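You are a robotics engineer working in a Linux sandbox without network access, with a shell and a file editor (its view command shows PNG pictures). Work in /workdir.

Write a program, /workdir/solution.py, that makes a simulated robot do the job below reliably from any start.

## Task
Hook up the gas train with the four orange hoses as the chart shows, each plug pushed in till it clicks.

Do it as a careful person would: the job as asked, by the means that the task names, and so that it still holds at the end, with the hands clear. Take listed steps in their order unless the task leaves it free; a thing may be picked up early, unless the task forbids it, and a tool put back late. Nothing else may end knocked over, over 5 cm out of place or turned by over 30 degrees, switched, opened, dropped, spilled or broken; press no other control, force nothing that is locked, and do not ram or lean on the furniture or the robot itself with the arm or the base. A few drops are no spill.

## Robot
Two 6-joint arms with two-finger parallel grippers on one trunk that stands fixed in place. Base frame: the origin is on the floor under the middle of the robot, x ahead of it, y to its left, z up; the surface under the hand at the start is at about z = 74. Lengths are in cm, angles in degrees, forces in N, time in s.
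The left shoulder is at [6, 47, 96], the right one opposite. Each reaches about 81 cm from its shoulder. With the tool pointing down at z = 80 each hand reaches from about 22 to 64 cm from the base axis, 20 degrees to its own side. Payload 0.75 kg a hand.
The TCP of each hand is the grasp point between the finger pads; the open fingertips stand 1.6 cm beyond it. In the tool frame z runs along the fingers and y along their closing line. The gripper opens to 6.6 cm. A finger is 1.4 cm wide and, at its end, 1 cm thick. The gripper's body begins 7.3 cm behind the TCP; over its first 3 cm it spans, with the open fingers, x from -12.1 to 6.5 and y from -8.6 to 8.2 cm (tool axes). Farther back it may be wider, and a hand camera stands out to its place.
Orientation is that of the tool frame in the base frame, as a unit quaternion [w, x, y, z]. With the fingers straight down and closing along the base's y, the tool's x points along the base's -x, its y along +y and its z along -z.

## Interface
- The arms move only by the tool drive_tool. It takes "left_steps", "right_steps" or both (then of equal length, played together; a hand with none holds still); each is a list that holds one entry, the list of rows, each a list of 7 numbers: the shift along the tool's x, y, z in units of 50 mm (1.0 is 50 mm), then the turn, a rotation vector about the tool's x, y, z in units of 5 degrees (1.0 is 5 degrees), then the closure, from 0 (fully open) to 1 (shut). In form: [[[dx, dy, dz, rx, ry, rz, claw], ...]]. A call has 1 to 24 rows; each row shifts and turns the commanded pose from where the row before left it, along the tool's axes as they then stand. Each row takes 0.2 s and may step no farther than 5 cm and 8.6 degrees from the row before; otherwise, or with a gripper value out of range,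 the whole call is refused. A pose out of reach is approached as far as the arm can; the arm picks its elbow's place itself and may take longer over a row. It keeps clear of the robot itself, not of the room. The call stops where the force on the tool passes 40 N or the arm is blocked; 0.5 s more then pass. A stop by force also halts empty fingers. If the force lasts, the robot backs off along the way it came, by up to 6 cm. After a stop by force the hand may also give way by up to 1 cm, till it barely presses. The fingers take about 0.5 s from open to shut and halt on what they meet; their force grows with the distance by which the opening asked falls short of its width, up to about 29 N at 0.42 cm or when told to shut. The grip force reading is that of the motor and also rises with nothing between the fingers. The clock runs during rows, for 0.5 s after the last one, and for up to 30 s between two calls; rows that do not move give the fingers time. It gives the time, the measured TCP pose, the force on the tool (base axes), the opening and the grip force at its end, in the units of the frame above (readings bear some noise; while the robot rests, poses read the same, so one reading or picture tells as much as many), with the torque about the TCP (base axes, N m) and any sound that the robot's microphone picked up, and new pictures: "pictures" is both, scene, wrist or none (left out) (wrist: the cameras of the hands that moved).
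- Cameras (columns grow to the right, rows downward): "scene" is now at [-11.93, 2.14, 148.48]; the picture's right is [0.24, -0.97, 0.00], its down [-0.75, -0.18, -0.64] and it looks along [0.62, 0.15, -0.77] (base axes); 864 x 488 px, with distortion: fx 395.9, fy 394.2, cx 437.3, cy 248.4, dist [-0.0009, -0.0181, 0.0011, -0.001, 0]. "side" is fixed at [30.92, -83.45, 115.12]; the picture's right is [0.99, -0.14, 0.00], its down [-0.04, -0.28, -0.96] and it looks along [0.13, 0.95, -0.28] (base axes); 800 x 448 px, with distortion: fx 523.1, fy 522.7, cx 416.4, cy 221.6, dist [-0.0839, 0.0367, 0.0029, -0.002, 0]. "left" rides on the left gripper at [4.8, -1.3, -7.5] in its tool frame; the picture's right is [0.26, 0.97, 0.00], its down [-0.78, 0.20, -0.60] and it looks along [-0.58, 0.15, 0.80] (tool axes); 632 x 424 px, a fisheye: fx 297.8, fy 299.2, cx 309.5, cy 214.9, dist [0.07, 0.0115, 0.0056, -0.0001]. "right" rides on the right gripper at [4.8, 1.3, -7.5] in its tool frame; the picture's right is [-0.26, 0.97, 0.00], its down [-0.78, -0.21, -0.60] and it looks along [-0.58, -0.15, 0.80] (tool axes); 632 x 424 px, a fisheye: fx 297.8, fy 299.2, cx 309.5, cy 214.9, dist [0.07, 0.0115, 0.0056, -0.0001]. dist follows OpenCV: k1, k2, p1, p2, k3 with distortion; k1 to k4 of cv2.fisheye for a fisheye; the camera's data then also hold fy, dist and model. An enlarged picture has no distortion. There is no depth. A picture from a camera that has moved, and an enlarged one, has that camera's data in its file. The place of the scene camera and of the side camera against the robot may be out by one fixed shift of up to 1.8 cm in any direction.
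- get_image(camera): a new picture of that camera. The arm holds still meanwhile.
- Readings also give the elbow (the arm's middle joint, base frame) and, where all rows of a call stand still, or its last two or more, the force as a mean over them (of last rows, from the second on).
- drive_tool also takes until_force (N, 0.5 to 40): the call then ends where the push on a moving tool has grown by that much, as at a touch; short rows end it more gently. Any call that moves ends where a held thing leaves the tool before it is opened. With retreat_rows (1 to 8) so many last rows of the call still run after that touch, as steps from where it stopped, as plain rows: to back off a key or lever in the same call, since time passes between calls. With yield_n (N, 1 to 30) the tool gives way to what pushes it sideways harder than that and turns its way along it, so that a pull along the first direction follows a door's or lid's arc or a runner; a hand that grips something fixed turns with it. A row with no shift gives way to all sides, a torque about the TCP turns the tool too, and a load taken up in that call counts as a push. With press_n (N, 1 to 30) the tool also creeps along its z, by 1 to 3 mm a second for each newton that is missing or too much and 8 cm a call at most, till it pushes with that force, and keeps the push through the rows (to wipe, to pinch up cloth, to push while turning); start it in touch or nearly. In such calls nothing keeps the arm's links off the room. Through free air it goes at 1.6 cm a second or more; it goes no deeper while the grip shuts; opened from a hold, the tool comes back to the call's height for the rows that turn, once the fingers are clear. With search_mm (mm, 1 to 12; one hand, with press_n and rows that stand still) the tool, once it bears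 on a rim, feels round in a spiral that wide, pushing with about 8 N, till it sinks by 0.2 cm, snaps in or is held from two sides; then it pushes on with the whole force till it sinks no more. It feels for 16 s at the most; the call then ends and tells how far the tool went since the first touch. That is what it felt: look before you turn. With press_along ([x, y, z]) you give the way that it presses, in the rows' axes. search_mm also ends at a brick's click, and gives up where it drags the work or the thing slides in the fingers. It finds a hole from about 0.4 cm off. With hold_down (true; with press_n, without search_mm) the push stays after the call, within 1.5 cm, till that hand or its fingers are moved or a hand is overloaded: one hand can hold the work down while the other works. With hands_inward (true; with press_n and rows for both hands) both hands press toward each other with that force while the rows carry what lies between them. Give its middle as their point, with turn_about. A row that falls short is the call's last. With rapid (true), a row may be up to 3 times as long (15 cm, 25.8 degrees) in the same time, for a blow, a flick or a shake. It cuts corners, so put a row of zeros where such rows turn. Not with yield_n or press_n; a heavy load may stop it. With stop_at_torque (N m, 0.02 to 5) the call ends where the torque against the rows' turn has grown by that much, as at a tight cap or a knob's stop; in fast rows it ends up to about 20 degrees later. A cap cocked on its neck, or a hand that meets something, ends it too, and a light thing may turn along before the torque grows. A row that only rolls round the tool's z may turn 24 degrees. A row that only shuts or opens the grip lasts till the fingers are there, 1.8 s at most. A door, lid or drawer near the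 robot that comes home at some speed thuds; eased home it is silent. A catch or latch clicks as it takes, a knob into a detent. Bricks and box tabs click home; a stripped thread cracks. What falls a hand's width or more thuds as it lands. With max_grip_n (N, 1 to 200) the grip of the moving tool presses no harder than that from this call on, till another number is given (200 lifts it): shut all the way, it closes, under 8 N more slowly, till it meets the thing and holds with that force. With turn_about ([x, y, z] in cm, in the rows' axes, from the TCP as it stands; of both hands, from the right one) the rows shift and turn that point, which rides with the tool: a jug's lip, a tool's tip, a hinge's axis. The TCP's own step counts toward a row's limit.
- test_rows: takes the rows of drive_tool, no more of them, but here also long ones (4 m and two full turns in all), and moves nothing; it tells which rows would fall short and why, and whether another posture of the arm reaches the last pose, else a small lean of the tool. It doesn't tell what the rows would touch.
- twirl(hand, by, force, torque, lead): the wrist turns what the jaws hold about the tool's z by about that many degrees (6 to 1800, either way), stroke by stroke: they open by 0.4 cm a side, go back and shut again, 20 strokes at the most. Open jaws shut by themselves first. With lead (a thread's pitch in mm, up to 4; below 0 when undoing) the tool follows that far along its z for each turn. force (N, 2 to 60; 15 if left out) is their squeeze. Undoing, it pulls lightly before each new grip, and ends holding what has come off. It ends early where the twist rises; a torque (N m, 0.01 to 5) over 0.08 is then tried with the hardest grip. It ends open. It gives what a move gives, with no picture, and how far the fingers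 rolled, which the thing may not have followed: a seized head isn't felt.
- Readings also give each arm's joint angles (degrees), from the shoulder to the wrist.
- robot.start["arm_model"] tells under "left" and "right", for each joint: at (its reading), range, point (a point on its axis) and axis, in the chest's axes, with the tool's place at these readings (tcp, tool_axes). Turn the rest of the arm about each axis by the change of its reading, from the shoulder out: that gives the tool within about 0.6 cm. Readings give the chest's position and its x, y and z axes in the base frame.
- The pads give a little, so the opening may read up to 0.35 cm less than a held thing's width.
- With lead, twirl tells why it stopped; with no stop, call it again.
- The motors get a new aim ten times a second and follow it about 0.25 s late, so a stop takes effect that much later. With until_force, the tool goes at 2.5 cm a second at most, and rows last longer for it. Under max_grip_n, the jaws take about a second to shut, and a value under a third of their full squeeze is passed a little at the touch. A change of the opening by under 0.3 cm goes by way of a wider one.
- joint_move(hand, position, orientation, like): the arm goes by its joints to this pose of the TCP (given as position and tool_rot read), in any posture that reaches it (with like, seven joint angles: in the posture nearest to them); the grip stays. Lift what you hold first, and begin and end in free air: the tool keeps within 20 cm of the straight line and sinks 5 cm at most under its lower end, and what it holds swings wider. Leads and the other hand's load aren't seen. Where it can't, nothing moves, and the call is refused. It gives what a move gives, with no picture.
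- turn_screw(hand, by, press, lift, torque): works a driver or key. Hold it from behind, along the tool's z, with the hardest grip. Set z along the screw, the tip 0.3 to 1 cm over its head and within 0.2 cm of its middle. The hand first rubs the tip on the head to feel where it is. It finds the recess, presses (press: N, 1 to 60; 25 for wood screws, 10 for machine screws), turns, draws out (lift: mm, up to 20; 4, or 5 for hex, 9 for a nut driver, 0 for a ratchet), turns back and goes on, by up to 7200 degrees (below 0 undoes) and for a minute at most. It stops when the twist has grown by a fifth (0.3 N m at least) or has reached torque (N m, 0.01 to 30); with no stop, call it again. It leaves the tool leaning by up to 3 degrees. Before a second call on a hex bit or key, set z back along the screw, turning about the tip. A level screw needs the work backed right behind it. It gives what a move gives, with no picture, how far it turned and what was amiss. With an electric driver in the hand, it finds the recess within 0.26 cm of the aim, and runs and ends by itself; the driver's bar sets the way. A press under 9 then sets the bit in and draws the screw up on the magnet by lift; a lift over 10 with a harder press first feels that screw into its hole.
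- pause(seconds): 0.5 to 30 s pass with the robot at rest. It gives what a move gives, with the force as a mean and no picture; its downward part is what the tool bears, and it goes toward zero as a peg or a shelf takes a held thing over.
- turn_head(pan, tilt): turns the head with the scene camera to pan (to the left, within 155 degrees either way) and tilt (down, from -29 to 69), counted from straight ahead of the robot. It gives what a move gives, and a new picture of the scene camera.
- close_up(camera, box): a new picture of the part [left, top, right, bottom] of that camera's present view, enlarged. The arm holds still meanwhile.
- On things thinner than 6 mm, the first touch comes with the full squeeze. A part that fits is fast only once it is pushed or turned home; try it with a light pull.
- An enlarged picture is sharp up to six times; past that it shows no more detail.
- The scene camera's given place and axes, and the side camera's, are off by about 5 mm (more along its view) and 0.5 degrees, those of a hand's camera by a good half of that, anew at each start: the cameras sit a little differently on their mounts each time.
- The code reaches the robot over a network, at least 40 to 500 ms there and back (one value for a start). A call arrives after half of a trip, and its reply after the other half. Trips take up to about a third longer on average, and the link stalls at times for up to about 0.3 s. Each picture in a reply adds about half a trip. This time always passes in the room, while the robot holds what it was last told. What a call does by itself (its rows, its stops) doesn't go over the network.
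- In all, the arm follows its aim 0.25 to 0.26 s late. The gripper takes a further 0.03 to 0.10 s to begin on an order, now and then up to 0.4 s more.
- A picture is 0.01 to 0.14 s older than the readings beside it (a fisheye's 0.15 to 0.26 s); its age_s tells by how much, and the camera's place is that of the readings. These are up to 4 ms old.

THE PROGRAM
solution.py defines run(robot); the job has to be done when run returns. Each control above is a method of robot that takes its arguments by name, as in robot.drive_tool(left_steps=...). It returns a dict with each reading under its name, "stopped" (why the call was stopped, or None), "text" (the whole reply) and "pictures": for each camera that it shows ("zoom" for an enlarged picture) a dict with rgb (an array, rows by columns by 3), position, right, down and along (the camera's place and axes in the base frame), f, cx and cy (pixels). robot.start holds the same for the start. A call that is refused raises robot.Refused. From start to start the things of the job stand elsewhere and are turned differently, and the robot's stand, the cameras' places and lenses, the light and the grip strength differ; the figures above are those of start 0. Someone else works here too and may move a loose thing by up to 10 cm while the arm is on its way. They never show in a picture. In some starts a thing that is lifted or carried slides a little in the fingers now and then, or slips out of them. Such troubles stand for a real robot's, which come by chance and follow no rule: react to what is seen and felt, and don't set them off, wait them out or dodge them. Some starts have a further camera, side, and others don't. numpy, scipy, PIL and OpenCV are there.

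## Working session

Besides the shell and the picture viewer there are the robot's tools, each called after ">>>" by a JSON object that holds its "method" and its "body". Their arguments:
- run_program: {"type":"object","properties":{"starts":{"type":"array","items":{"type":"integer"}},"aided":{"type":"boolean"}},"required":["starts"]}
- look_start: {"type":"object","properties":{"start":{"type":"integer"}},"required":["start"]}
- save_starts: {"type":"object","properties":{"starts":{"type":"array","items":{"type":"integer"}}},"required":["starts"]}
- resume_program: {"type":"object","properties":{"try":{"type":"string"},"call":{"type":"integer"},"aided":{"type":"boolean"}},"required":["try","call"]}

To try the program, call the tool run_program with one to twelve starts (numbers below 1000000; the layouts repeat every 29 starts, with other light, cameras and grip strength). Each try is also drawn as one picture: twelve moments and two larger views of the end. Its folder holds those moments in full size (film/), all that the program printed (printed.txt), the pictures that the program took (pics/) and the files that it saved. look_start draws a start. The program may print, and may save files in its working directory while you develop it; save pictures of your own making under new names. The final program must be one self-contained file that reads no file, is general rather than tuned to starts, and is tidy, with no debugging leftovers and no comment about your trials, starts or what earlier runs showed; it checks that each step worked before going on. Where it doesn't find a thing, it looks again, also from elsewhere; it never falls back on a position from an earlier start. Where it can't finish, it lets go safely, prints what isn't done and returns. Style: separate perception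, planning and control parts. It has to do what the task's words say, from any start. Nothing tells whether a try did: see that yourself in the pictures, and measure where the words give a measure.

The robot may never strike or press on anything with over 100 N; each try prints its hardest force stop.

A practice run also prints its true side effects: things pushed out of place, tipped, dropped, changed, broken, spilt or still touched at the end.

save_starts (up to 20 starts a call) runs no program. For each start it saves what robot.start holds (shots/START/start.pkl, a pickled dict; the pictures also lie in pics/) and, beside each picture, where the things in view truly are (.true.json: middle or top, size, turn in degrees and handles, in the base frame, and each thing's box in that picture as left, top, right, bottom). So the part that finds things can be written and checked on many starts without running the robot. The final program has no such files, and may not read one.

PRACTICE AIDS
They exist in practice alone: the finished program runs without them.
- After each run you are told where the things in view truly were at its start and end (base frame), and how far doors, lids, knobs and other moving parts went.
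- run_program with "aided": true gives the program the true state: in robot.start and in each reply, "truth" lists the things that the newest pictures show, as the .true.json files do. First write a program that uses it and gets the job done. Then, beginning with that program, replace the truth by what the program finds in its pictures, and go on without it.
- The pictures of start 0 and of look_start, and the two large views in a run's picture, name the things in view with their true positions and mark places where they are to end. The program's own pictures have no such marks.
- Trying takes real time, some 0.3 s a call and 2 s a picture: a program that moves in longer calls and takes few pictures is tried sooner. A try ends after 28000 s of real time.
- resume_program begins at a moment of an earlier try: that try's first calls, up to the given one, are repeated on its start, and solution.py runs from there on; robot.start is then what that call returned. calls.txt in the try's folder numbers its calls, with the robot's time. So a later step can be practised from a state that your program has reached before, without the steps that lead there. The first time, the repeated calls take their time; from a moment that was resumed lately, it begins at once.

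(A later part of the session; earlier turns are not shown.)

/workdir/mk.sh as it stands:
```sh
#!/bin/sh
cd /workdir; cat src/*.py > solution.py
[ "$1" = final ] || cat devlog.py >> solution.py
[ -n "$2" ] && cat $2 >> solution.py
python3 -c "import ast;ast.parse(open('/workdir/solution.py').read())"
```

```bash
cd /workdir && cat src/60_job.py
```

```text
# ----------------------------------------------------------------------------
# The job
# ----------------------------------------------------------------------------
def port_name(port):
    return "the {1} port of the {0}".format(*PORTS[port])


class Job:
    """The steps of the work, each checked before the next."""

    SETBACKS_ALLOWED, RECOVERIES_ALLOWED, VAIN_SEARCHES_ALLOWED, SWINGS_ALLOWED, STEPS_ALLOWED = 18, 6, 3, 7, 70
    HOVER = 0.5
    # Where the nose is tried, ahead of the hole and to its left as the hand's camera sees them.
    TRIES = ((0.22, 0.0), (0.44, 0.0), (0.0, 0.0), (0.22, 0.15), (0.22, -0.15), (0.66, 0.0), (-0.22, 0.0),
             (0.33, 0.0), (0.44, 0.15), (0.44, -0.15), (0.11, 0.0), (0.22, 0.0))
    # How far a hand goes up and back before it is parked after a setback, try by try.
    WAYS_OUT = ((0.0, 7.0), (3.0, 7.0), (6.0, 3.0), (6.0, -2.0))

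    def __init__(self, robot):
        self.rig = Rig(robot)
        self.arms = self.rig.arms
        self.rack = None
        # What must be added to the places that the head's camera gives, and what each arm adds to a port's.
        self.scene_shift = np.zeros(3)
        self.port_shifts = {hand: np.zeros(3) for hand in HANDS}
        # For a hand that holds something: the path on which it can put it down, and the hoses in its way.
        self.ways_down, self.left_lying = {}, []
        # For a port in which a plug may have stayed without a click: how it was being put in.
        self.doubtful = {}
        self.failed_pinches, self.failed_plans = [], []
        self.setbacks, self.poor_grips, self.vain_searches = 0, 0, 0
        # For each port: how its hose arched each time that its free plug was sought, or it was swung.
        self.takes, self.swings = ([[] for _ in PORTS] for _ in range(2))

    # Moving and looking round --------------------------------------------------
    def travel(self, arm, goal, speed=14.0, hoses=()):
        arm.move(*route(arm.hand, self.rack, arm.aim, goal, arm.opening, hoses), speed=speed)

    def park(self, hands=HANDS, hoses=()):
        paths = {}
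        for hand in hands:
            arm = self.arms[hand]
            if not arm.is_parked:
                paths[arm] = (route(hand, self.rack, arm.aim, parked(hand), arm.opening, hoses) if self.rack
                              else joint_path(hand, arm.aim, parked(hand)))
        if paths:
            self.rig.move(paths)

    def overview(self):
        """The head's view of the bench. It also tells where the rack is and which ports are open."""
        self.park()
        scene = [(x, y, z) for x, z in ((18, BENCH_Z), (56, PORT_Z + 2)) for y in (-42, 42)]
        for pan, tilt in ((0, 52), (15, 46), (-15, 46)):
            view = self.rig.overview(scene, pan, tilt)
            if self.rack is None and (ports := find_ports(view)) is not None:
                self.scene_shift, ports = true_to_scale(view, ports)
                self.rack = Rack(ports)
            if self.rack:
                view = view.placed(view.pose.shifted(self.scene_shift))
                for port in open_ports(view, self.rack.ports):
                    self.rack.plugged.discard(port)
                    self.doubtful.pop(port, None)
                return view
        raise Setback("the rack was not found")

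    def survey_by_hand(self, arm):
        """The hoses that a hand's camera sees, also where the robot's stand hides them from the head."""
        arm.opening = FULL_OPENING
        self.travel(arm, surveying(arm.hand))
        arm.grip(FULL_OPENING)
        hoses = BenchMap(arm.picture(), *self.rack.forecourt, hidden=arm.finger_mask()).find_hoses()
        self.park()
        return hoses

    def surveys(self, view):
        """The hoses on the bench: as the head sees them, and then as each hand does."""
        yield [hose for hose in BenchMap(view, *self.rack.forecourt).find_hoses() if self.rack.is_behind(hose)]
        for arm in self.arms.values():
            yield self.survey_by_hand(arm)

    # Taking a hose from the bench ---------------------------------------------
    @staticmethod
    def bench_map(arm, centre, reach):
        return BenchMap(arm.picture(), centre - reach, centre + reach, centre[2], arm.finger_mask())

    def look_for_hose(self, arm, pinch, hoses):
        """The motion that takes the hose from where the survey put it to where this hand finds it."""
        plug, options = pinch.hose.plugs[0], []
        self.travel(arm, pinch.lookout().backed(2.5))
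        for farther, allowed in ((0.0, 0.3), (-3.5, 0.45), (3.5, 0.7)):
            arm.move(pinch.lookout(farther), speed=6.0)
            options += self.bench_map(arm, plug.point, 13.0).matches(hoses, plug, 6.5)
            if options and cheapest(options)[0] < allowed:
                return cheapest(options)[1]
        raise Setback("the hose is no longer where it lay")

    def pinch_hose(self, pinch, hoses):
        """Pinch the hose and lift it a little; gives how far from the planned spot the hand found it."""
        arm = self.arms[pinch.hand]
        arm.opening = pinch.opening
        motion = self.look_for_hose(arm, pinch, hoses)
        for height, reach in ((8.0, 1.3), (3.2, 1.1), (1.6, 0.8)):
            spot = motion.world(pinch.spot)
            arm.advance(pinch.pose(spot).backed(height))
            aside = self.bench_map(arm, spot, 5.0).snap_to_hose(motion.world(pinch.piece), reach)
            if aside is not None:
                motion = motion.shifted(aside)
            elif height > 2.0:  # Lower down, the fingers may hide it.
                raise Setback("the hose is no longer where it lay")
        self.touch_bench(arm, pinch.pose(motion.world(pinch.spot)))
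        # Upright fingertips must slide freely as they close; a leaning hand's upper finger must keep low.
        arm.move(arm.aim.shifted((-0.012 * abs(pinch.lean) if pinch.lean else 0.35) * UP), speed=3.0)
        arm.grip(0.0, rows=4)
        arm.move(arm.aim.backed(4.5), speed=5.0)
        # A hose that only the very tips have caught is squeezed thinner, and is apt to slip out.
        if not (0.465 if self.poor_grips < 3 else 0.3) < arm.width < 0.92:
            self.poor_grips += 1
            raise Setback("the fingers did not close well on one hose")
        self.left_lying = [hose for hose in hoses if distances([pinch.spot], hose.line)[0] > 0]
        self.ways_down[arm.hand] = way_down(arm.hand, self.rack, self.left_lying, LIFT_TIP, 88.0)
        return motion.world(pinch.spot) - pinch.spot

    def drag_hose(self, arm, goal):
        """Draw the pinched end low over the bench, and set it down."""
        arm.move(goal.backed(3.5), goal.backed(1.5), speed=5.0)
        del self.ways_down[arm.hand]
        self.let_go(arm)

    @staticmethod
    def touch_bench(arm, goal):
        """Step along the fingers till their tips rest lightly on the bench."""
        free = arm.support
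        for _ in range(9):
            offset, lag = goal.local(arm.pose.point), arm.lag
            step = max(0.45, -offset[2] - 0.8)
            arm.move(arm.aim.shifted(goal.axes @ [*np.clip(-offset[:2], -0.3, 0.3), step]), speed=3.0)
            progress = goal.local(arm.pose.point)[2] - offset[2]
            friction = 8.0 if offset[2] + progress < -1.2 else 2.0 if progress < 0.35 * step else 5.0
            if arm.support > free + friction:
                return arm.relax(lag)
        raise Setback("the fingertips did not find the bench")

    # Taking a hanging plug ---------------------------------------------------
    def look_for_plug(self, arm, guess, radius, seated=False):
        """The plug near the guess, nose down. A seated plug is not taken for one that hangs free,
        and since its nose is hidden, little is made of how it seems to lean."""
        finder = PlugFinder(arm.enlarged([guess.along(NOSE_END), guess.along(FERRULE_END - 1.0)], radius))
        plug = finder.find(guess, radius)
        if not plug or plug.point[2] < BENCH_Z + 2.0 or plug.axis[2] > -0.65 or arm.hides(plug.point):
            return None
        if seated:
            return Pose(plug.point, frame_along(plug.axis - 3 * UP, plug.axes[:, 0]))
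        return plug if plug.point[2] < PORT_Z - 2.0 or finder.lies_before(plug, self.rack.x) else None

    def spot_hanging_plug(self, arm, guess, heading, hoses):
        """Face a plug that should hang about there, and find it."""
        arm.opening = FULL_OPENING
        first = watching(guess, heading)
        self.travel(arm, with_room(self.rack, first.backed(2.0)), hoses=hoses)
        centred = first.shifted(1.2 * arm.camera.pose.point[1] * first.axes[:, 1])
        for lookout, radius in lookouts(arm.hand, self.rack, centred):
            arm.move(lookout, speed=6.0)
            plug = self.look_for_plug(arm, guess, radius)
            if plug and self.rack.clearance(plug.point[None]) > 0.5 and plug.point[0] < self.rack.x - 2.0:
                arm.opening = CATCH_OPENING
                return Pose(plug.point, frame_along(plug.axis + guess.axis, plug.axes[:, 0]))
        raise Setback("the hanging plug was not found")

    def take_plug(self, arm, plug, heading, seated=False):
        """Close in on a plug before the hand and grip it; gives its pose in the tool's frame, or None."""
        arm.advance(catching(arm.hand, self.rack, plug, heading).backed(4.5))
        for count in range(6):
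            radius = 1.5 if count or seated else 3.5
            seen = self.look_for_plug(arm, plug, radius, seated) or self.look_for_plug(arm, plug, 2 * radius, seated)
            if seen is None:
                return None
            axis = seen.axis + (0.0 if seated else max(count, 0.5)) * plug.axis
            plug = Pose(seen.point, frame_along(axis, seen.axes[:, 0]))
            held = arm.pose.inverse() @ plug
            slack = np.array([0.27, 0.3 * arm.opening - 0.5, 0.2]) + 0.04 * count + 0.08 * seated
            if np.all(np.abs(GRIPPED_PLUG.local(held.point)) < slack):
                arm.grip(0.0, rows=5)
                axes = frame_along(held.axis * [1, 0, 1] + NOSE_IN_TOOL, held.axes[:, 0])
                return Pose(held.point * [1, 0, 1], axes) if 1.1 < arm.width < 1.85 else None
            # Beside a port the fingers open less, so they stop once more short of the plug.
            arm.advance(catching(arm.hand, self.rack, plug, heading).backed(2.8 if seated and not count else 0.0))
        return None

    @staticmethod
    def inspect_grip(arm, held):
        """How a plug that should lie so in the fingers is seen to lie."""
        plug = arm.pose @ held
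        view = arm.enlarged([plug.along(FERRULE_END - 0.3), plug.along(NOSE_END)], 1.5)
        seen = PlugFinder(view).locate(plug, arm.pose.axes[:, 1], arm.width)
        if not seen:
            return held
        seen = arm.pose.inverse() @ seen
        return Pose(seen.point, frame_along(seen.axis + held.axis, seen.axes[:, 0]))

    def catch_plug(self, arm, guess, heading, hoses):
        """Find and grip a plug that hangs about there; gives its pose in the tool's frame."""
        for slack in (1.0, 1.1, 1.3, 2.0):
            held = self.take_plug(arm, self.spot_hanging_plug(arm, guess, heading, hoses), heading)
            if held and sits_well(held := self.inspect_grip(arm, held), slack):
                return held
            print("The hanging plug was badly gripped." if held else "The hanging plug was missed.")
            self.let_go(arm, CATCH_OPENING)
        raise Setback("the fingers did not close well on the plug")

    def hand_over(self, plan):
        """Lift the pinched hose and pass its far plug to the other hand."""
        giver, taker = self.arms[plan.pinch.hand], self.arms[plan.hand]
        lifted, line, plug = plan_handover(self.rack, plan)
        above = np.array([min(giver.aim.point[0], self.rack.x - 13), giver.aim.point[1], 86.0])
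        clear = pinching(above, plan.pinch.heading, max(plan.pinch.tip, 15), 0.0)
        giver.move(clear, *joint_path(giver.hand, clear, lifted), speed=8.0)
        self.ways_down[taker.hand] = way_down(taker.hand, self.rack, self.left_lying, 0.0, 62.0)
        held = self.catch_plug(taker, plug, plan.heading, line)
        raised = gripping(Pose([*plug.point[:2], PORT_Z + 6.0], POINTING_DOWN), plan.heading)
        line, plug = hanging_hose((raised @ GRIPPED_PLUG).along(FERRULE_END), plan.arch, 90, HOSE_LENGTH)
        lowered = pinching(line[int(len(line) * plan.pinch.long_end / HOSE_LENGTH)], plan.arch + 180, LIFT_TIP, 0.0)
        self.rig.move({taker: [raised], giver: [lowered]}, 6.0)
        del self.ways_down[giver.hand]
        giver.grip(3.5)
        giver.move(giver.aim.backed(7.0), *joint_path(giver.hand, giver.aim.backed(7.0), parked(giver.hand)))
        return held

    # Plugging in -------------------------------------------------------------
    def sight(self, arm, port, held, mouth, radius=0.0):
        """One more picture's word on the held plug, in the tool's frame, and on the port's mouth."""
        plug = arm.pose @ held.pose
        view = arm.enlarged([plug.along(FERRULE_END - 0.3), mouth.pose.along(-PORT_H)], 1.1 + 0.7 * radius)
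        plug, ports = PlugFinder(view).locate(plug, arm.pose.axes[:, 1], arm.width), PortFinder(view, PORTS[port][1])
        found = ports.locate(mouth.pose) if mouth.count else ports.find(mouth.pose, radius)
        if plug:
            held.add(arm.pose.inverse() @ plug)
        if found:
            mouth.add(found)
        return plug and found

    def line_up(self, arm, port, heading, held, mouth, offset):
        """Bring the nose to this offset over the hole; gives its height there."""
        aside = offset[0] * heading_vector(heading) + offset[1] * heading_vector(heading + 90)
        for count in range(10):
            seen = self.sight(arm, port, held, mouth)
            plug, up = arm.pose @ held.pose, mouth.pose.axis
            miss = mouth.pose.along(self.HOVER) + across(aside, up) - plug.along(NOSE_END)
            if not seen:
                arm.nudge(miss + (0.3, 0.0, 0.7)[count % 3] * up)
            elif angle_between(plug.axis, -up) > 5.0 + 0.4 * count:
                arm.move(arm.allowing_for_lag(over_port(held.pose, mouth.pose, heading, 1.2)), speed=4.0)
                arm.settle()
            elif np.linalg.norm(across(miss, up)) > 0.1 + 0.01 * count or abs(miss @ up) > 0.3:
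                arm.nudge(miss)
            else:
                return self.HOVER - miss @ up
        raise Setback(f"the plug could not be lined up with {port_name(port)}")

    def push_home(self, arm, height):
        """Feel whether the nose enters, and if so push till the plug clicks."""
        hover, lag, level, clicks = arm.aim, arm.lag, arm.pose.point[2] - height, self.rig.clicks
        arm.sink(height + 0.4)
        arm.push(5.0)
        for count in range(12):
            arm.push(3.5)
            depth = level - arm.pose.point[2]
            if self.rig.clicks > clicks and depth > 0.6:
                arm.push(3.5)
                arm.relax(lag)
                return True
            if not min(0.34 + 0.07 * count, 0.7) < depth < 1.55 or arm.support > 26.0:
                break
        if depth > 0.7:
            arm.relax(lag)
            arm.pull_up(level - 0.2)
        arm.move(hover.shifted(0.5 * UP), speed=3.0)
        arm.settle()
        return False

    def learn_port(self, hand, port, place):
        """Keep where a hand found a port. The first one also tells how far off the rack stands."""
        if not self.scene_shift[0]:
            shift = (place - self.rack.ports[port]) * X_AXIS
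            self.scene_shift, self.rack.ports = self.scene_shift + shift, self.rack.ports + shift
        self.port_shifts[hand] = place - self.rack.ports[port]

    def plug_in(self, arm, port, heading, held):
        """Carry the held plug to the port and push it home."""
        heading = (port_heading(arm.hand, self.rack, port, heading, held) or (0, heading))[1]
        held = Average(held, 2, 3)
        mouth = Average(Pose(self.rack.ports[port] + self.port_shifts[arm.hand], np.eye(3)), 0, 6)

        def over(height, before):
            return over_port(held.pose, mouth.pose, heading, height).shifted(-before * heading_vector(heading))

        self.travel(arm, over(3.5, 4.0), speed=8.0)
        for height, before in ((2.5, 3.5), (2.0, 5.0), (3.0, 7.0)):
            arm.move(arm.allowing_for_lag(over(height, before)), speed=4.0)
            if self.sight(arm, port, held, mouth, 1.0 + before):
                break
        else:
            raise Setback(f"{port_name(port)} or the plug for it was not seen")
        arm.move(arm.allowing_for_lag(over(1.8, 0.5)), speed=4.0)
        self.sight(arm, port, held, mouth, 1.0)
        arm.move(arm.allowing_for_lag(over(0.8, 0.0)), speed=4.0)
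        arm.settle()
        self.learn_port(arm.hand, port, mouth.pose.point)
        self.doubtful[port] = arm, heading, dict(self.ways_down)
        for count, offset in enumerate(self.TRIES):
            height = self.line_up(arm, port, heading, held, mouth, offset)
            if count > 1 and not sits_well(held.pose, 1.3):
                raise Setback("the plug has slid in the fingers")
            if self.push_home(arm, height):
                self.rack.plugged.add(port)
                self.ways_down, self.doubtful = {}, {}
                return self.let_go(arm)
        raise Setback(f"the plug did not go into {port_name(port)}")

    @staticmethod
    def let_go(arm, opening=RELEASE_OPENING):
        arm.grip(opening)
        arm.move(arm.aim.backed(7.0), speed=5.0)

    def spot_seated_plug(self, arm, port, heading):
        """Face a port and find the plug in it, if there is one."""
        plug = upright_plug(self.rack.ports[port] + self.port_shifts[arm.hand], -HEX_END)
        arm.opening = RELEASE_OPENING
        self.travel(arm, gripping(plug, heading).backed(9.0))
        for back, higher in ((7.0, 0.0), (5.0, 1.0)):
            arm.move(gripping(plug, heading).backed(back).shifted(higher * UP), speed=6.0)
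            if seen := self.look_for_plug(arm, plug, 2.5, seated=True):
                return seen
        return None

    def take_seated_plug(self, arm, port, plug, heading):
        held = plug and self.take_plug(arm, plug, heading, seated=True)
        if not held:
            raise Setback(f"the plug in {port_name(port)} could not be gripped")
        return held

    def draw_plug(self, arm, port, plug, heading):
        """Take a seated plug and draw it straight out; gives its pose in the tool's frame."""
        held = self.take_seated_plug(arm, port, plug, heading)
        lag, level = arm.lag, arm.pose.point[2]
        arm.pull_up(level + 0.6)
        arm.move((lag @ arm.pose).shifted(2.5 * UP), speed=3.0)
        if arm.pose.point[2] < level + 1.3 or arm.width < 1.1:
            raise Setback(f"the plug did not come out of {port_name(port)}")
        self.rack.plugged.discard(port)
        return held

    def plug_in_anew(self, port):
        """If a plug has stayed in this port without a click, draw it out and put it in again."""
        arm, heading, ways_down = self.doubtful[port]
        plug = self.spot_seated_plug(arm, port, heading)
        if not plug:
            del self.doubtful[port]
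            return
        held = self.draw_plug(arm, port, plug, heading)
        self.ways_down = ways_down
        self.plug_in(arm, port, heading, held)

    def lift_forward(self, port, hand, start, end):
        """Free a hose that is caught behind the rack: draw its plug, lift it clear, turn it and plug it in again."""
        arm = self.arms[hand]
        held = self.draw_plug(arm, port, self.spot_seated_plug(arm, port, start), start)
        self.ways_down[hand] = way_down(hand, self.rack, self.left_lying, 0.0, 62.0)
        high = upright_plug(self.rack.ports[port] + self.port_shifts[hand], 6.0)
        clear = high.shifted(-12.0 * X_AXIS)
        arm.move(gripping(high, start), gripping(clear, (start + end) / 2), gripping(clear, end), speed=5.0)
        self.plug_in(arm, port, end, self.inspect_grip(arm, held))

    def swing_forward(self, port, hand, start, end):
        """Turn a seated plug in its port, so that its hose hangs before the rack."""
        arm = self.arms[hand]
        held = self.take_seated_plug(arm, port, self.spot_seated_plug(arm, port, start), start)
        count = int(abs(end - start) / 12) + 1
        for _ in range(count):
            arm.give_way()
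            plug = arm.pose @ held
            turned = Pose(plug.point, turn(plug.axis, (start - end) / count) @ plug.axes) @ held.inverse()
            if joint_room(arm.hand, [turned, turned.backed(7.0)]) < 5.0:
                break
            arm.move(arm.allowing_for_lag(turned), speed=5.0)
        arm.give_way()
        eased = arm.aim
        arm.push(20.0 - arm.support)
        arm.move(eased, speed=3.0)
        self.let_go(arm)

    # The links ---------------------------------------------------------------
    def begin_link(self, view):
        """Take a hose from the bench and plug one end in, or first lay it where that can be done."""
        for hoses in self.surveys(view):
            plan = plan_link(self.rack, self.open_links(), hoses, self.failed_pinches, self.failed_plans)
            pinch = plan.pinch if plan else plan_fetch(self.rack, hoses, self.failed_pinches)
            if pinch:
                break
        else:
            self.vain_searches += 1
            raise Setback("no hose lies within reach")
        self.failed_pinches.append(pinch)
        offset = self.pinch_hose(pinch, hoses)
        if len(self.failed_pinches) <= 4 and (upright := plan_drag(self.rack, pinch, self.left_lying)):
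            return self.drag_hose(self.arms[pinch.hand], upright.pose(upright.spot + offset))
        if not plan:
            raise Setback("a hose had to be moved first")
        self.failed_plans.append(plan)
        self.plug_in(self.arms[plan.hand], plan.first, plan.heading, self.hand_over(plan))
        self.failed_pinches, self.failed_plans = [], []

    def finish_link(self, view, first, second):
        """Plug in the end that dangles from the first port, or first bring it before the rack."""
        arch = find_arch(view, {arch: dangling(self.rack, first, arch)[0] for arch in range(-180, 180, 3)})
        takes, swings = self.takes[first], self.swings[first]
        awkward = abs(arch) < 113 - 4 * len(swings)
        missed = len(takes) > len(swings) and abs(abs(arch) - handiest_arch(self.rack)) > 8
        plan = plan_second_plug(self.rack, first, second, arch, (0, 15, -15)[len(takes) % 3])
        if (awkward or missed or not plan) and len(swings) < self.SWINGS_ALLOWED:
            in_vain = sum(abs(wrap(arch - before)) < 10 for before in swings)
            if swing := plan_swing(self.rack, first, second, arch, 20.0 * bool(in_vain)):
                swings.append(arch)
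                caught = in_vain >= 2 and abs(arch) < 100
                return (self.lift_forward if caught else self.swing_forward)(first, *swing)
        if not plan:
            raise Setback(f"the hose in {port_name(first)} hangs out of reach")
        takes.append(arch)
        line, plug = dangling(self.rack, first, arch)
        hand, at_plug, at_port = plan
        arm = self.arms[hand]
        held = self.catch_plug(arm, plug, at_plug, line)
        self.ways_down[hand] = [arm.aim]
        self.plug_in(arm, second, at_port, held)

    def recover(self, attempt):
        """Bring both hands back. The one that has held a hose longest goes last, and first puts it down."""
        carrier = next((hand for hand in self.ways_down if self.arms[hand].is_holding), None)
        for arm in sorted(self.arms.values(), key=lambda arm: arm.hand == carrier):
            if arm.hand == carrier and attempt < 3:
                way = self.ways_down[carrier]
                arm.move(arm.aim.shifted(2.0 * UP), speed=4.0)
                self.travel(arm, way[0], speed=8.0)
                arm.move(*way, speed=6.0)
            self.ways_down.pop(arm.hand, None)
            if not arm.is_parked:
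                arm.grip(max(arm.opening, RELEASE_OPENING))
                if attempt <= len(self.WAYS_OUT):
                    lift, back = self.WAYS_OUT[attempt - 1]
                    arm.move(arm.aim.shifted(min(lift, 3.0) * UP), arm.aim.backed(back).shifted(lift * UP))
                self.park([arm.hand])
                arm.fix_aim()

    def open_links(self):
        return [link for link in LINKS if not (self.rack and self.rack.plugged >= set(link))]

    def next_step(self):
        """Look at the bench and do what is due; tells whether anything was."""
        view = self.overview()
        begun = [ports for link in self.open_links() for ports in (link, link[::-1]) if ports[0] in self.rack.plugged]
        if self.doubtful:
            self.plug_in_anew(min(self.doubtful))
        elif begun:
            self.finish_link(view, *begun[0])
        elif self.open_links() and self.vain_searches < self.VAIN_SEARCHES_ALLOWED:
            self.begin_link(view)
        else:
            return False
        return True

    def work(self):
        in_a_row = 0
        for _ in range(self.STEPS_ALLOWED):
            try:
                if in_a_row:
                    self.recover(in_a_row)
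                elif self.setbacks > self.SETBACKS_ALLOWED or not self.next_step():
                    break
                in_a_row = 0
            except Setback as setback:
                print("Setback:", setback)
                self.setbacks, in_a_row = self.setbacks + 1, in_a_row + 1
                if in_a_row > self.RECOVERIES_ALLOWED:
                    break
        for first, second in self.open_links():
            print(f"Not done: {port_name(first)} is not joined to {port_name(second)}.")


def run(robot):
    Job(robot).work()
```

```bash
cd /workdir && cat src/50_control.py; diff -u src_046/40_plan.py src/40_plan.py; diff -u src_046/60_job.py src/60_job.py
```

```text
# ----------------------------------------------------------------------------
# Control
# ----------------------------------------------------------------------------
class Setback(Exception):
    """A step did not work."""


class Rig:
    """The robot, its last readings and its two arms."""

    def __init__(self, robot):
        self.robot, self.reading = robot, robot.start
        self.arms = {hand: Arm(self, hand) for hand in HANDS}
        self.gains = {camera: colour_gains(View(robot.start["pictures"][camera])) for camera in ("scene", *HANDS)}
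        self.clicks = 0

    def call(self, control, **arguments):
        """Use one of the robot's controls, and listen for a plug's click."""
        try:
            reply = getattr(self.robot, control)(**arguments)
        except self.robot.Refused as refusal:
            raise Setback(f"the robot refused: {refusal}") from None
        heard = " ".join(line for line in reply["text"].splitlines() if line.startswith("heard"))
        self.clicks += "snap" in heard or "click" in heard
        if "left_position" in reply:
            self.reading = reply
        return reply

    def drive(self, paths):
        """Send each arm through its poses, a row for each, all at once."""
        count = max(len(path) for path in paths.values())
        for first in range(0, count, 24):
            rows = range(first, min(first + 24, count))
            parts = {arm: [within_reach(arm.hand, path[min(k, len(path) - 1)]) for k in rows]
                     for arm, path in paths.items()}
            self.call("drive_tool", **{f"{arm.hand}_steps": [arm.rows(part)] for arm, part in parts.items()})
            trouble = self.reading["stopped"] or ("out of reach" in self.reading["text"] and "a pose was out of reach")
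            for arm, part in parts.items():
                arm.aim = arm.pose if trouble else part[-1]
            if trouble:
                raise Setback(trouble)

    def move(self, paths, speed=14.0):
        """Move the arms along their waypoints, easing in and out, at a mean speed in cm/s."""
        lengths = {arm: np.cumsum([0.0] + [max(np.linalg.norm(b.point - a.point), a.angle_to(b) / 1.75) + 1e-6
                                           for a, b in zip([arm.aim, *path], path)])
                   for arm, path in paths.items()}
        count = int(max(length[-1] for length in lengths.values()) / (0.2 * speed)) + 2
        shares = (1 - np.cos(np.pi * np.arange(1, count + 1) / count)) / 2
        eased = {}
        for arm, path in paths.items():
            stops = [arm.aim, *path, path[-1]]
            places = np.interp(shares * lengths[arm][-1], lengths[arm], np.arange(len(path) + 1))
            eased[arm] = [stops[int(k)].toward(stops[int(k) + 1], k % 1) for k in places]
        self.drive(eased)

    def enlarged(self, camera, box):
        return View(self.call("close_up", camera=camera, box=box)["pictures"]["zoom"], self.gains[camera])

    def overview(self, points, pan=0.0, tilt=52.0):
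        """An enlarged picture from the head that shows the points."""
        whole = View(self.call("turn_head", pan=pan, tilt=tilt)["pictures"]["scene"])
        return self.enlarged("scene", whole.box(points))


class Arm:
    """One arm: where it is, where it was sent, and its camera."""

    # Fine moves end with the big joints turning the same way each time, so that their friction
    # leaves them equally far behind.
    RUN_UP = np.array([1.0, -2.2, 1.6, 0.0, 0.0, 0.0])

    def __init__(self, rig, hand):
        self.rig, self.hand = rig, hand
        self.aim, self.opening = self.pose, min(self.width, FULL_OPENING)
        view = View(rig.reading["pictures"][hand])
        self.camera = view.placed(self.pose.inverse() @ view.pose)

    def read(self, name):
        return self.rig.reading[f"{self.hand}_{name}"]

    @property
    def pose(self):
        return Pose(self.read("position"), Rotation.from_quat(np.roll(self.read("tool_rot"), -1)).as_matrix())

    @property
    def width(self):
        return self.read("width")

    @property
    def support(self):
        """The upward force on the tool."""
        return self.read("wrist_force")[2]

    @property
    def is_holding(self):
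        return self.opening == 0.0 and self.width > 0.25

    @property
    def is_parked(self):
        return np.linalg.norm(self.aim.point - parked(self.hand).point) < 0.5

    def rows(self, poses):
        claw = 1 - self.opening / FULL_OPENING
        return [[float(v) for v in (*(a.local(b.point) / 5), *(rotation_vector(a.axes.T @ b.axes) / 5), claw)]
                for a, b in zip([self.aim, *poses], poses)]

    def move(self, *path, speed=14.0):
        self.rig.move({self: path}, speed)

    def grip(self, opening, rows=3):
        self.opening = opening
        self.rig.drive({self: [self.aim] * rows})

    def allowing_for_lag(self, goal):
        """Where to aim for the goal, if the arm trails its aim as it does now."""
        pose = self.pose
        return Pose(goal.point + self.aim.point - pose.point, self.aim.axes @ pose.axes.T @ goal.axes)

    def advance(self, goal, speed=6.0):
        """Go to the goal, with the last stretch along the fingers."""
        aim = self.allowing_for_lag(goal)
        ahead = self.aim.local(aim.point)
        run_up = [] if ahead[2] > max(1.5, 2 * np.hypot(*ahead[:2])) else [aim.backed(2.5)]
        self.move(*run_up, aim, speed=speed)
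        if np.linalg.norm(self.read("wrist_force")) > 18.0:
            raise Setback("the hand met something")

    def relax(self, lag):
        """Stop pressing: aim as far off the present pose as the arm trailed in free air."""
        self.move(lag @ self.pose, speed=3.0)

    @property
    def lag(self):
        """What takes the tool's pose to its aim."""
        return self.aim @ self.pose.inverse()

    def turn_joints(self, *targets):
        self.rig.drive({self: [forward(self.hand, q) for q in targets]})

    def settle(self):
        """Come down on the aim after a run-up."""
        self.nudge(np.zeros(3))

    def nudge(self, shift):
        """Shift the tool a little by the three big joints, so that it can be repeated to a millimetre."""
        q = inverse(self.hand, self.aim)
        start = q.copy()
        q[:3] += np.linalg.solve(jacobian(self.hand, q)[:, :3], shift)
        lift = self.RUN_UP * [0, 1, 0, 0, 0, 0]
        self.turn_joints(start + lift, q + self.RUN_UP, q + self.RUN_UP, q + (self.RUN_UP + lift) / 2,
                         q + lift, q + 0.6 * lift, q + 0.3 * lift, q)

    def sink(self, distance):
        """Go down by the shoulder alone."""
        q = inverse(self.hand, self.aim)
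        step = np.array([0, -distance / jacobian(self.hand, q)[2, 1], 0, 0, 0, 0])
        count = int(abs(distance) / 0.25) + 1
        self.turn_joints(*(q + step * k / count for k in range(1, count + 1)))

    def exert(self, force):
        """Add this to the force that the tool exerts, by winding up each joint by its share of the load."""
        q = inverse(self.hand, self.aim)
        torques = np.degrees(force @ jacobian(self.hand, q)) / 100
        count = int(np.linalg.norm(force) / 2.0) + 1
        self.turn_joints(*(q + torques / JOINT_STIFFNESS * k / count for k in range(1, count + 1)))

    def push(self, newtons):
        self.exert(-newtons * UP)

    def give_way(self):
        """Of the load on something fixed that the hand holds, keep only a light push downward."""
        load = np.array(self.read("wrist_force")) - 4.0 * UP
        if np.linalg.norm(load) > 8.0:
            self.exert(load - 3.0 * unit(load))

    def pull_up(self, height):
        """Draw a wedged plug straight out, till the tool is at this height."""
        for _ in range(7):
            if self.pose.point[2] < height:
                self.push(-5.0)

    def picture(self):
        return View(self.rig.call("get_image", camera=self.hand)["pictures"][self.hand], self.rig.gains[self.hand])

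    def enlarged(self, points, reach):
        return self.rig.enlarged(self.hand, self.camera.box(self.pose.local(points), reach))

    def finger_mask(self):
        """The pixels of the hand's camera that its own fingers fill."""
        mask = np.zeros(self.camera.rgb.shape[:2], np.uint8)
        points = finger_points(self.width)
        for finger in (points[points[:, 1] > 0], points[points[:, 1] < 0]):
            cv2.fillConvexPoly(mask, cv2.convexHull(self.camera.project(finger).astype(np.int32)), 255)
        return cv2.dilate(mask, np.ones((15, 15), np.uint8))

    def hides(self, point):
        """Whether the fingers stand between the camera and the point."""
        core = cv2.erode(self.finger_mask(), np.ones((21, 21), np.uint8))
        return sample(core, self.camera.project(self.pose.local(point))) > 0

    def fix_aim(self):
        """Rows are steps from the last aim, which a call that ends early leaves in doubt: set it anew."""
        self.rig.call("joint_move", hand=self.hand, position=self.aim.point.tolist(),
                      orientation=np.roll(Rotation.from_matrix(self.aim.axes).as_quat(), 1).tolist(),
                      like=np.insert(inverse(self.hand, self.aim), 2, 0.0).tolist())


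--- src_046/40_plan.py	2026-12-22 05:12:20.965889993 +0000
+++ src/40_plan.py	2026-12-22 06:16:10.923004941 +0000
@@ -301,11 +301,21 @@
     return pose
 
 
+def lookouts(hand, rack, first):
+    """Poses about the first from which to look for a hanging plug, each with a radius to search.
+    The later ones stand farther off, lest the fingers sweep into a hose that has sagged."""
+    yield with_room(rack, first), 7.0
+    for lower, outward, radius in ((0, 3.5, 9.0), (0, -3.5, 9.0), (3, 0, 10.0), (-3, 0, 10.0)):
+        poses = [with_room(rack, first.shifted(first.axes @ [lower, outward * SIDE[hand], -back]))
+                 for back in (4.0, 2.5, 1.0)]
+        yield next((pose for pose in poses if joint_room(hand, [pose]) > 4), poses[-1]), radius
+
+
 class Pinch:
     """Where and how a hand takes a hose from the bench."""
 
     def __init__(self, hand, hose, index, tip, lean, opening):
-        self.hand, self.hose, self.tip, self.lean, self.opening = hand, hose, tip, lean, opening
+        self.hand, self.hose, self.index, self.tip, self.lean, self.opening = hand, hose, index, tip, lean, opening
         self.piece, self.spot = hose.line[max(index - 4, 0):index + 5], hose.line[index]
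         self.long_end = HOSE_LENGTH - TRACE_STEP * index
         self.heading = heading_of(hose.line[index + 2] - hose.line[index - 2])
@@ -368,6 +378,20 @@
 
 
+def plan_drag(rack, pinch, hoses):
+    """Fingers that lean far hold a hose by their very tips, too poorly to lift it high. For such a
+    pinch: an upright one beside it, clear of the other hoses, to which that end can be drawn."""
+    if abs(pinch.lean) < 20:
+        return None
+    options, lying = [], [point for hose in hoses for point in hose.line]
+    for shift, side, tip in itertools.product(range(4, 12), (-1, 1), (0, 15)):
+        upright = Pinch(pinch.hand, pinch.hose.shifted(side * shift * X_AXIS), pinch.index, tip, 0, 2.8)
+        if (cost := upright.cost(rack, ())) is not None and distances(upright.piece, lying).min() > 2.5:
+            options.append((cost + 0.03 * shift, upright))
+    best = cheapest(options)
+    return best and best[1]
+
+
 class LinkPlan:
     """How one link is begun: the hand that plugs its first port, the way it faces, and the way
     that the hose then arches from it, forward of the rack and toward the second port."""
--- src_046/60_job.py	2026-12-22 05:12:20.965850165 +0000
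+++ src/60_job.py	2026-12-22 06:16:10.927593308 +0000
@@ -95,6 +95,7 @@
         raise Setback("the hose is no longer where it lay")
 
     def pinch_hose(self, pinch, hoses):
+        """Pinch the hose and lift it a little; gives how far from the planned spot the hand found it."""
         arm = self.arms[pinch.hand]
         arm.opening = pinch.opening
         motion = self.look_for_hose(arm, pinch, hoses)
@@ -117,6 +118,13 @@
             raise Setback("the fingers did not close well on one hose")
         self.left_lying = [hose for hose in hoses if distances([pinch.spot], hose.line)[0] > 0]
         self.ways_down[arm.hand] = way_down(arm.hand, self.rack, self.left_lying, LIFT_TIP, 88.0)
+        return motion.world(pinch.spot) - pinch.spot
+
+    def drag_hose(self, arm, goal):
+        """Draw the pinched end low over the bench, and set it down."""
+        arm.move(goal.backed(3.5), goal.backed(1.5), speed=5.0)
+        del self.ways_down[arm.hand]
+        self.let_go(arm)
 
     @staticmethod
     def touch_bench(arm, goal):
@@ -147,11 +155,11 @@
     def spot_hanging_plug(self, arm, guess, heading, hoses):
         """Face a plug that should hang about there, and find it."""
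         arm.opening = FULL_OPENING
-        lookout, middle = watching(guess, heading), 1.2 * arm.camera.pose.point[1]
-        self.travel(arm, with_room(self.rack, lookout.backed(2.0)), hoses=hoses)
-        for lower, aside, radius in ((0, 0, 7.0), (0, 3.5, 9.0), (0, -3.5, 9.0), (3, 0, 10.0), (-3, 0, 10.0)):
-            place = Pose(lookout.world([lower, middle + aside, -0.5 * (radius - 7.0)]), lookout.axes)
-            arm.move(with_room(self.rack, place), speed=6.0)
+        first = watching(guess, heading)
+        self.travel(arm, with_room(self.rack, first.backed(2.0)), hoses=hoses)
+        centred = first.shifted(1.2 * arm.camera.pose.point[1] * first.axes[:, 1])
+        for lookout, radius in lookouts(arm.hand, self.rack, centred):
+            arm.move(lookout, speed=6.0)
             plug = self.look_for_plug(arm, guess, radius)
             if plug and self.rack.clearance(plug.point[None]) > 0.5 and plug.point[0] < self.rack.x - 2.0:
                 arm.opening = CATCH_OPENING
@@ -234,12 +242,12 @@
         """Bring the nose to this offset over the hole; gives its height there."""
         aside = offset[0] * heading_vector(heading) + offset[1] * heading_vector(heading + 90)
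         for count in range(10):
-            if not self.sight(arm, port, held, mouth):
-                arm.nudge(0.25 * UP)
-                continue
+            seen = self.sight(arm, port, held, mouth)
             plug, up = arm.pose @ held.pose, mouth.pose.axis
             miss = mouth.pose.along(self.HOVER) + across(aside, up) - plug.along(NOSE_END)
-            if angle_between(plug.axis, -up) > 5.0 + 0.4 * count:
+            if not seen:
+                arm.nudge(miss + (0.3, 0.0, 0.7)[count % 3] * up)
+            elif angle_between(plug.axis, -up) > 5.0 + 0.4 * count:
                 arm.move(arm.allowing_for_lag(over_port(held.pose, mouth.pose, heading, 1.2)), speed=4.0)
                 arm.settle()
             elif np.linalg.norm(across(miss, up)) > 0.1 + 0.01 * count or abs(miss @ up) > 0.3:
@@ -330,6 +338,17 @@
             raise Setback(f"the plug in {port_name(port)} could not be gripped")
         return held
 
+    def draw_plug(self, arm, port, plug, heading):
+        """Take a seated plug and draw it straight out; gives its pose in the tool's frame."""
+        held = self.take_seated_plug(arm, port, plug, heading)
+        lag, level = arm.lag, arm.pose.point[2]
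+        arm.pull_up(level + 0.6)
+        arm.move((lag @ arm.pose).shifted(2.5 * UP), speed=3.0)
+        if arm.pose.point[2] < level + 1.3 or arm.width < 1.1:
+            raise Setback(f"the plug did not come out of {port_name(port)}")
+        self.rack.plugged.discard(port)
+        return held
+
     def plug_in_anew(self, port):
         """If a plug has stayed in this port without a click, draw it out and put it in again."""
         arm, heading, ways_down = self.doubtful[port]
@@ -337,13 +356,20 @@
         if not plug:
             del self.doubtful[port]
             return
-        held = self.take_seated_plug(arm, port, plug, heading)
-        lag, level = arm.lag, arm.pose.point[2]
-        arm.pull_up(level + 0.6)
-        arm.move((lag @ arm.pose).shifted(2.5 * UP), speed=3.0)
+        held = self.draw_plug(arm, port, plug, heading)
         self.ways_down = ways_down
         self.plug_in(arm, port, heading, held)
 
+    def lift_forward(self, port, hand, start, end):
+        """Free a hose that is caught behind the rack: draw its plug, lift it clear, turn it and plug it in again."""
+        arm = self.arms[hand]
+        held = self.draw_plug(arm, port, self.spot_seated_plug(arm, port, start), start)
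+        self.ways_down[hand] = way_down(hand, self.rack, self.left_lying, 0.0, 62.0)
+        high = upright_plug(self.rack.ports[port] + self.port_shifts[hand], 6.0)
+        clear = high.shifted(-12.0 * X_AXIS)
+        arm.move(gripping(high, start), gripping(clear, (start + end) / 2), gripping(clear, end), speed=5.0)
+        self.plug_in(arm, port, end, self.inspect_grip(arm, held))
+
     def swing_forward(self, port, hand, start, end):
         """Turn a seated plug in its port, so that its hose hangs before the rack."""
         arm = self.arms[hand]
@@ -374,7 +400,9 @@
             self.vain_searches += 1
             raise Setback("no hose lies within reach")
         self.failed_pinches.append(pinch)
-        self.pinch_hose(pinch, hoses)
+        offset = self.pinch_hose(pinch, hoses)
+        if len(self.failed_pinches) <= 4 and (upright := plan_drag(self.rack, pinch, self.left_lying)):
+            return self.drag_hose(self.arms[pinch.hand], upright.pose(upright.spot + offset))
         if not plan:
             raise Setback("a hose had to be moved first")
         self.failed_plans.append(plan)
@@ -389,10 +417,11 @@
         missed = len(takes) > len(swings) and abs(abs(arch) - handiest_arch(self.rack)) > 8
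         plan = plan_second_plug(self.rack, first, second, arch, (0, 15, -15)[len(takes) % 3])
         if (awkward or missed or not plan) and len(swings) < self.SWINGS_ALLOWED:
-            stuck = any(abs(wrap(arch - before)) < 10 for before in swings)
-            if swing := plan_swing(self.rack, first, second, arch, 20.0 * stuck):
+            in_vain = sum(abs(wrap(arch - before)) < 10 for before in swings)
+            if swing := plan_swing(self.rack, first, second, arch, 20.0 * bool(in_vain)):
                 swings.append(arch)
-                return self.swing_forward(first, *swing)
+                caught = in_vain >= 2 and abs(arch) < 100
+                return (self.lift_forward if caught else self.swing_forward)(first, *swing)
         if not plan:
             raise Setback(f"the hose in {port_name(first)} hangs out of reach")
         takes.append(arch)
```

```bash
cd /workdir && ./mk.sh final && cp -r src src_049 && python3 -m pyflakes solution.py 2>/dev/null; grep -n "open(\|devlog\|imwrite\|truth" solution.py; wc -l solution.py; tail -5 solution.py
```

```text
2011 solution.py
            print(f"Not done: {port_name(first)} is not joined to {port_name(second)}.")


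def run(robot):
    Job(robot).work()
```

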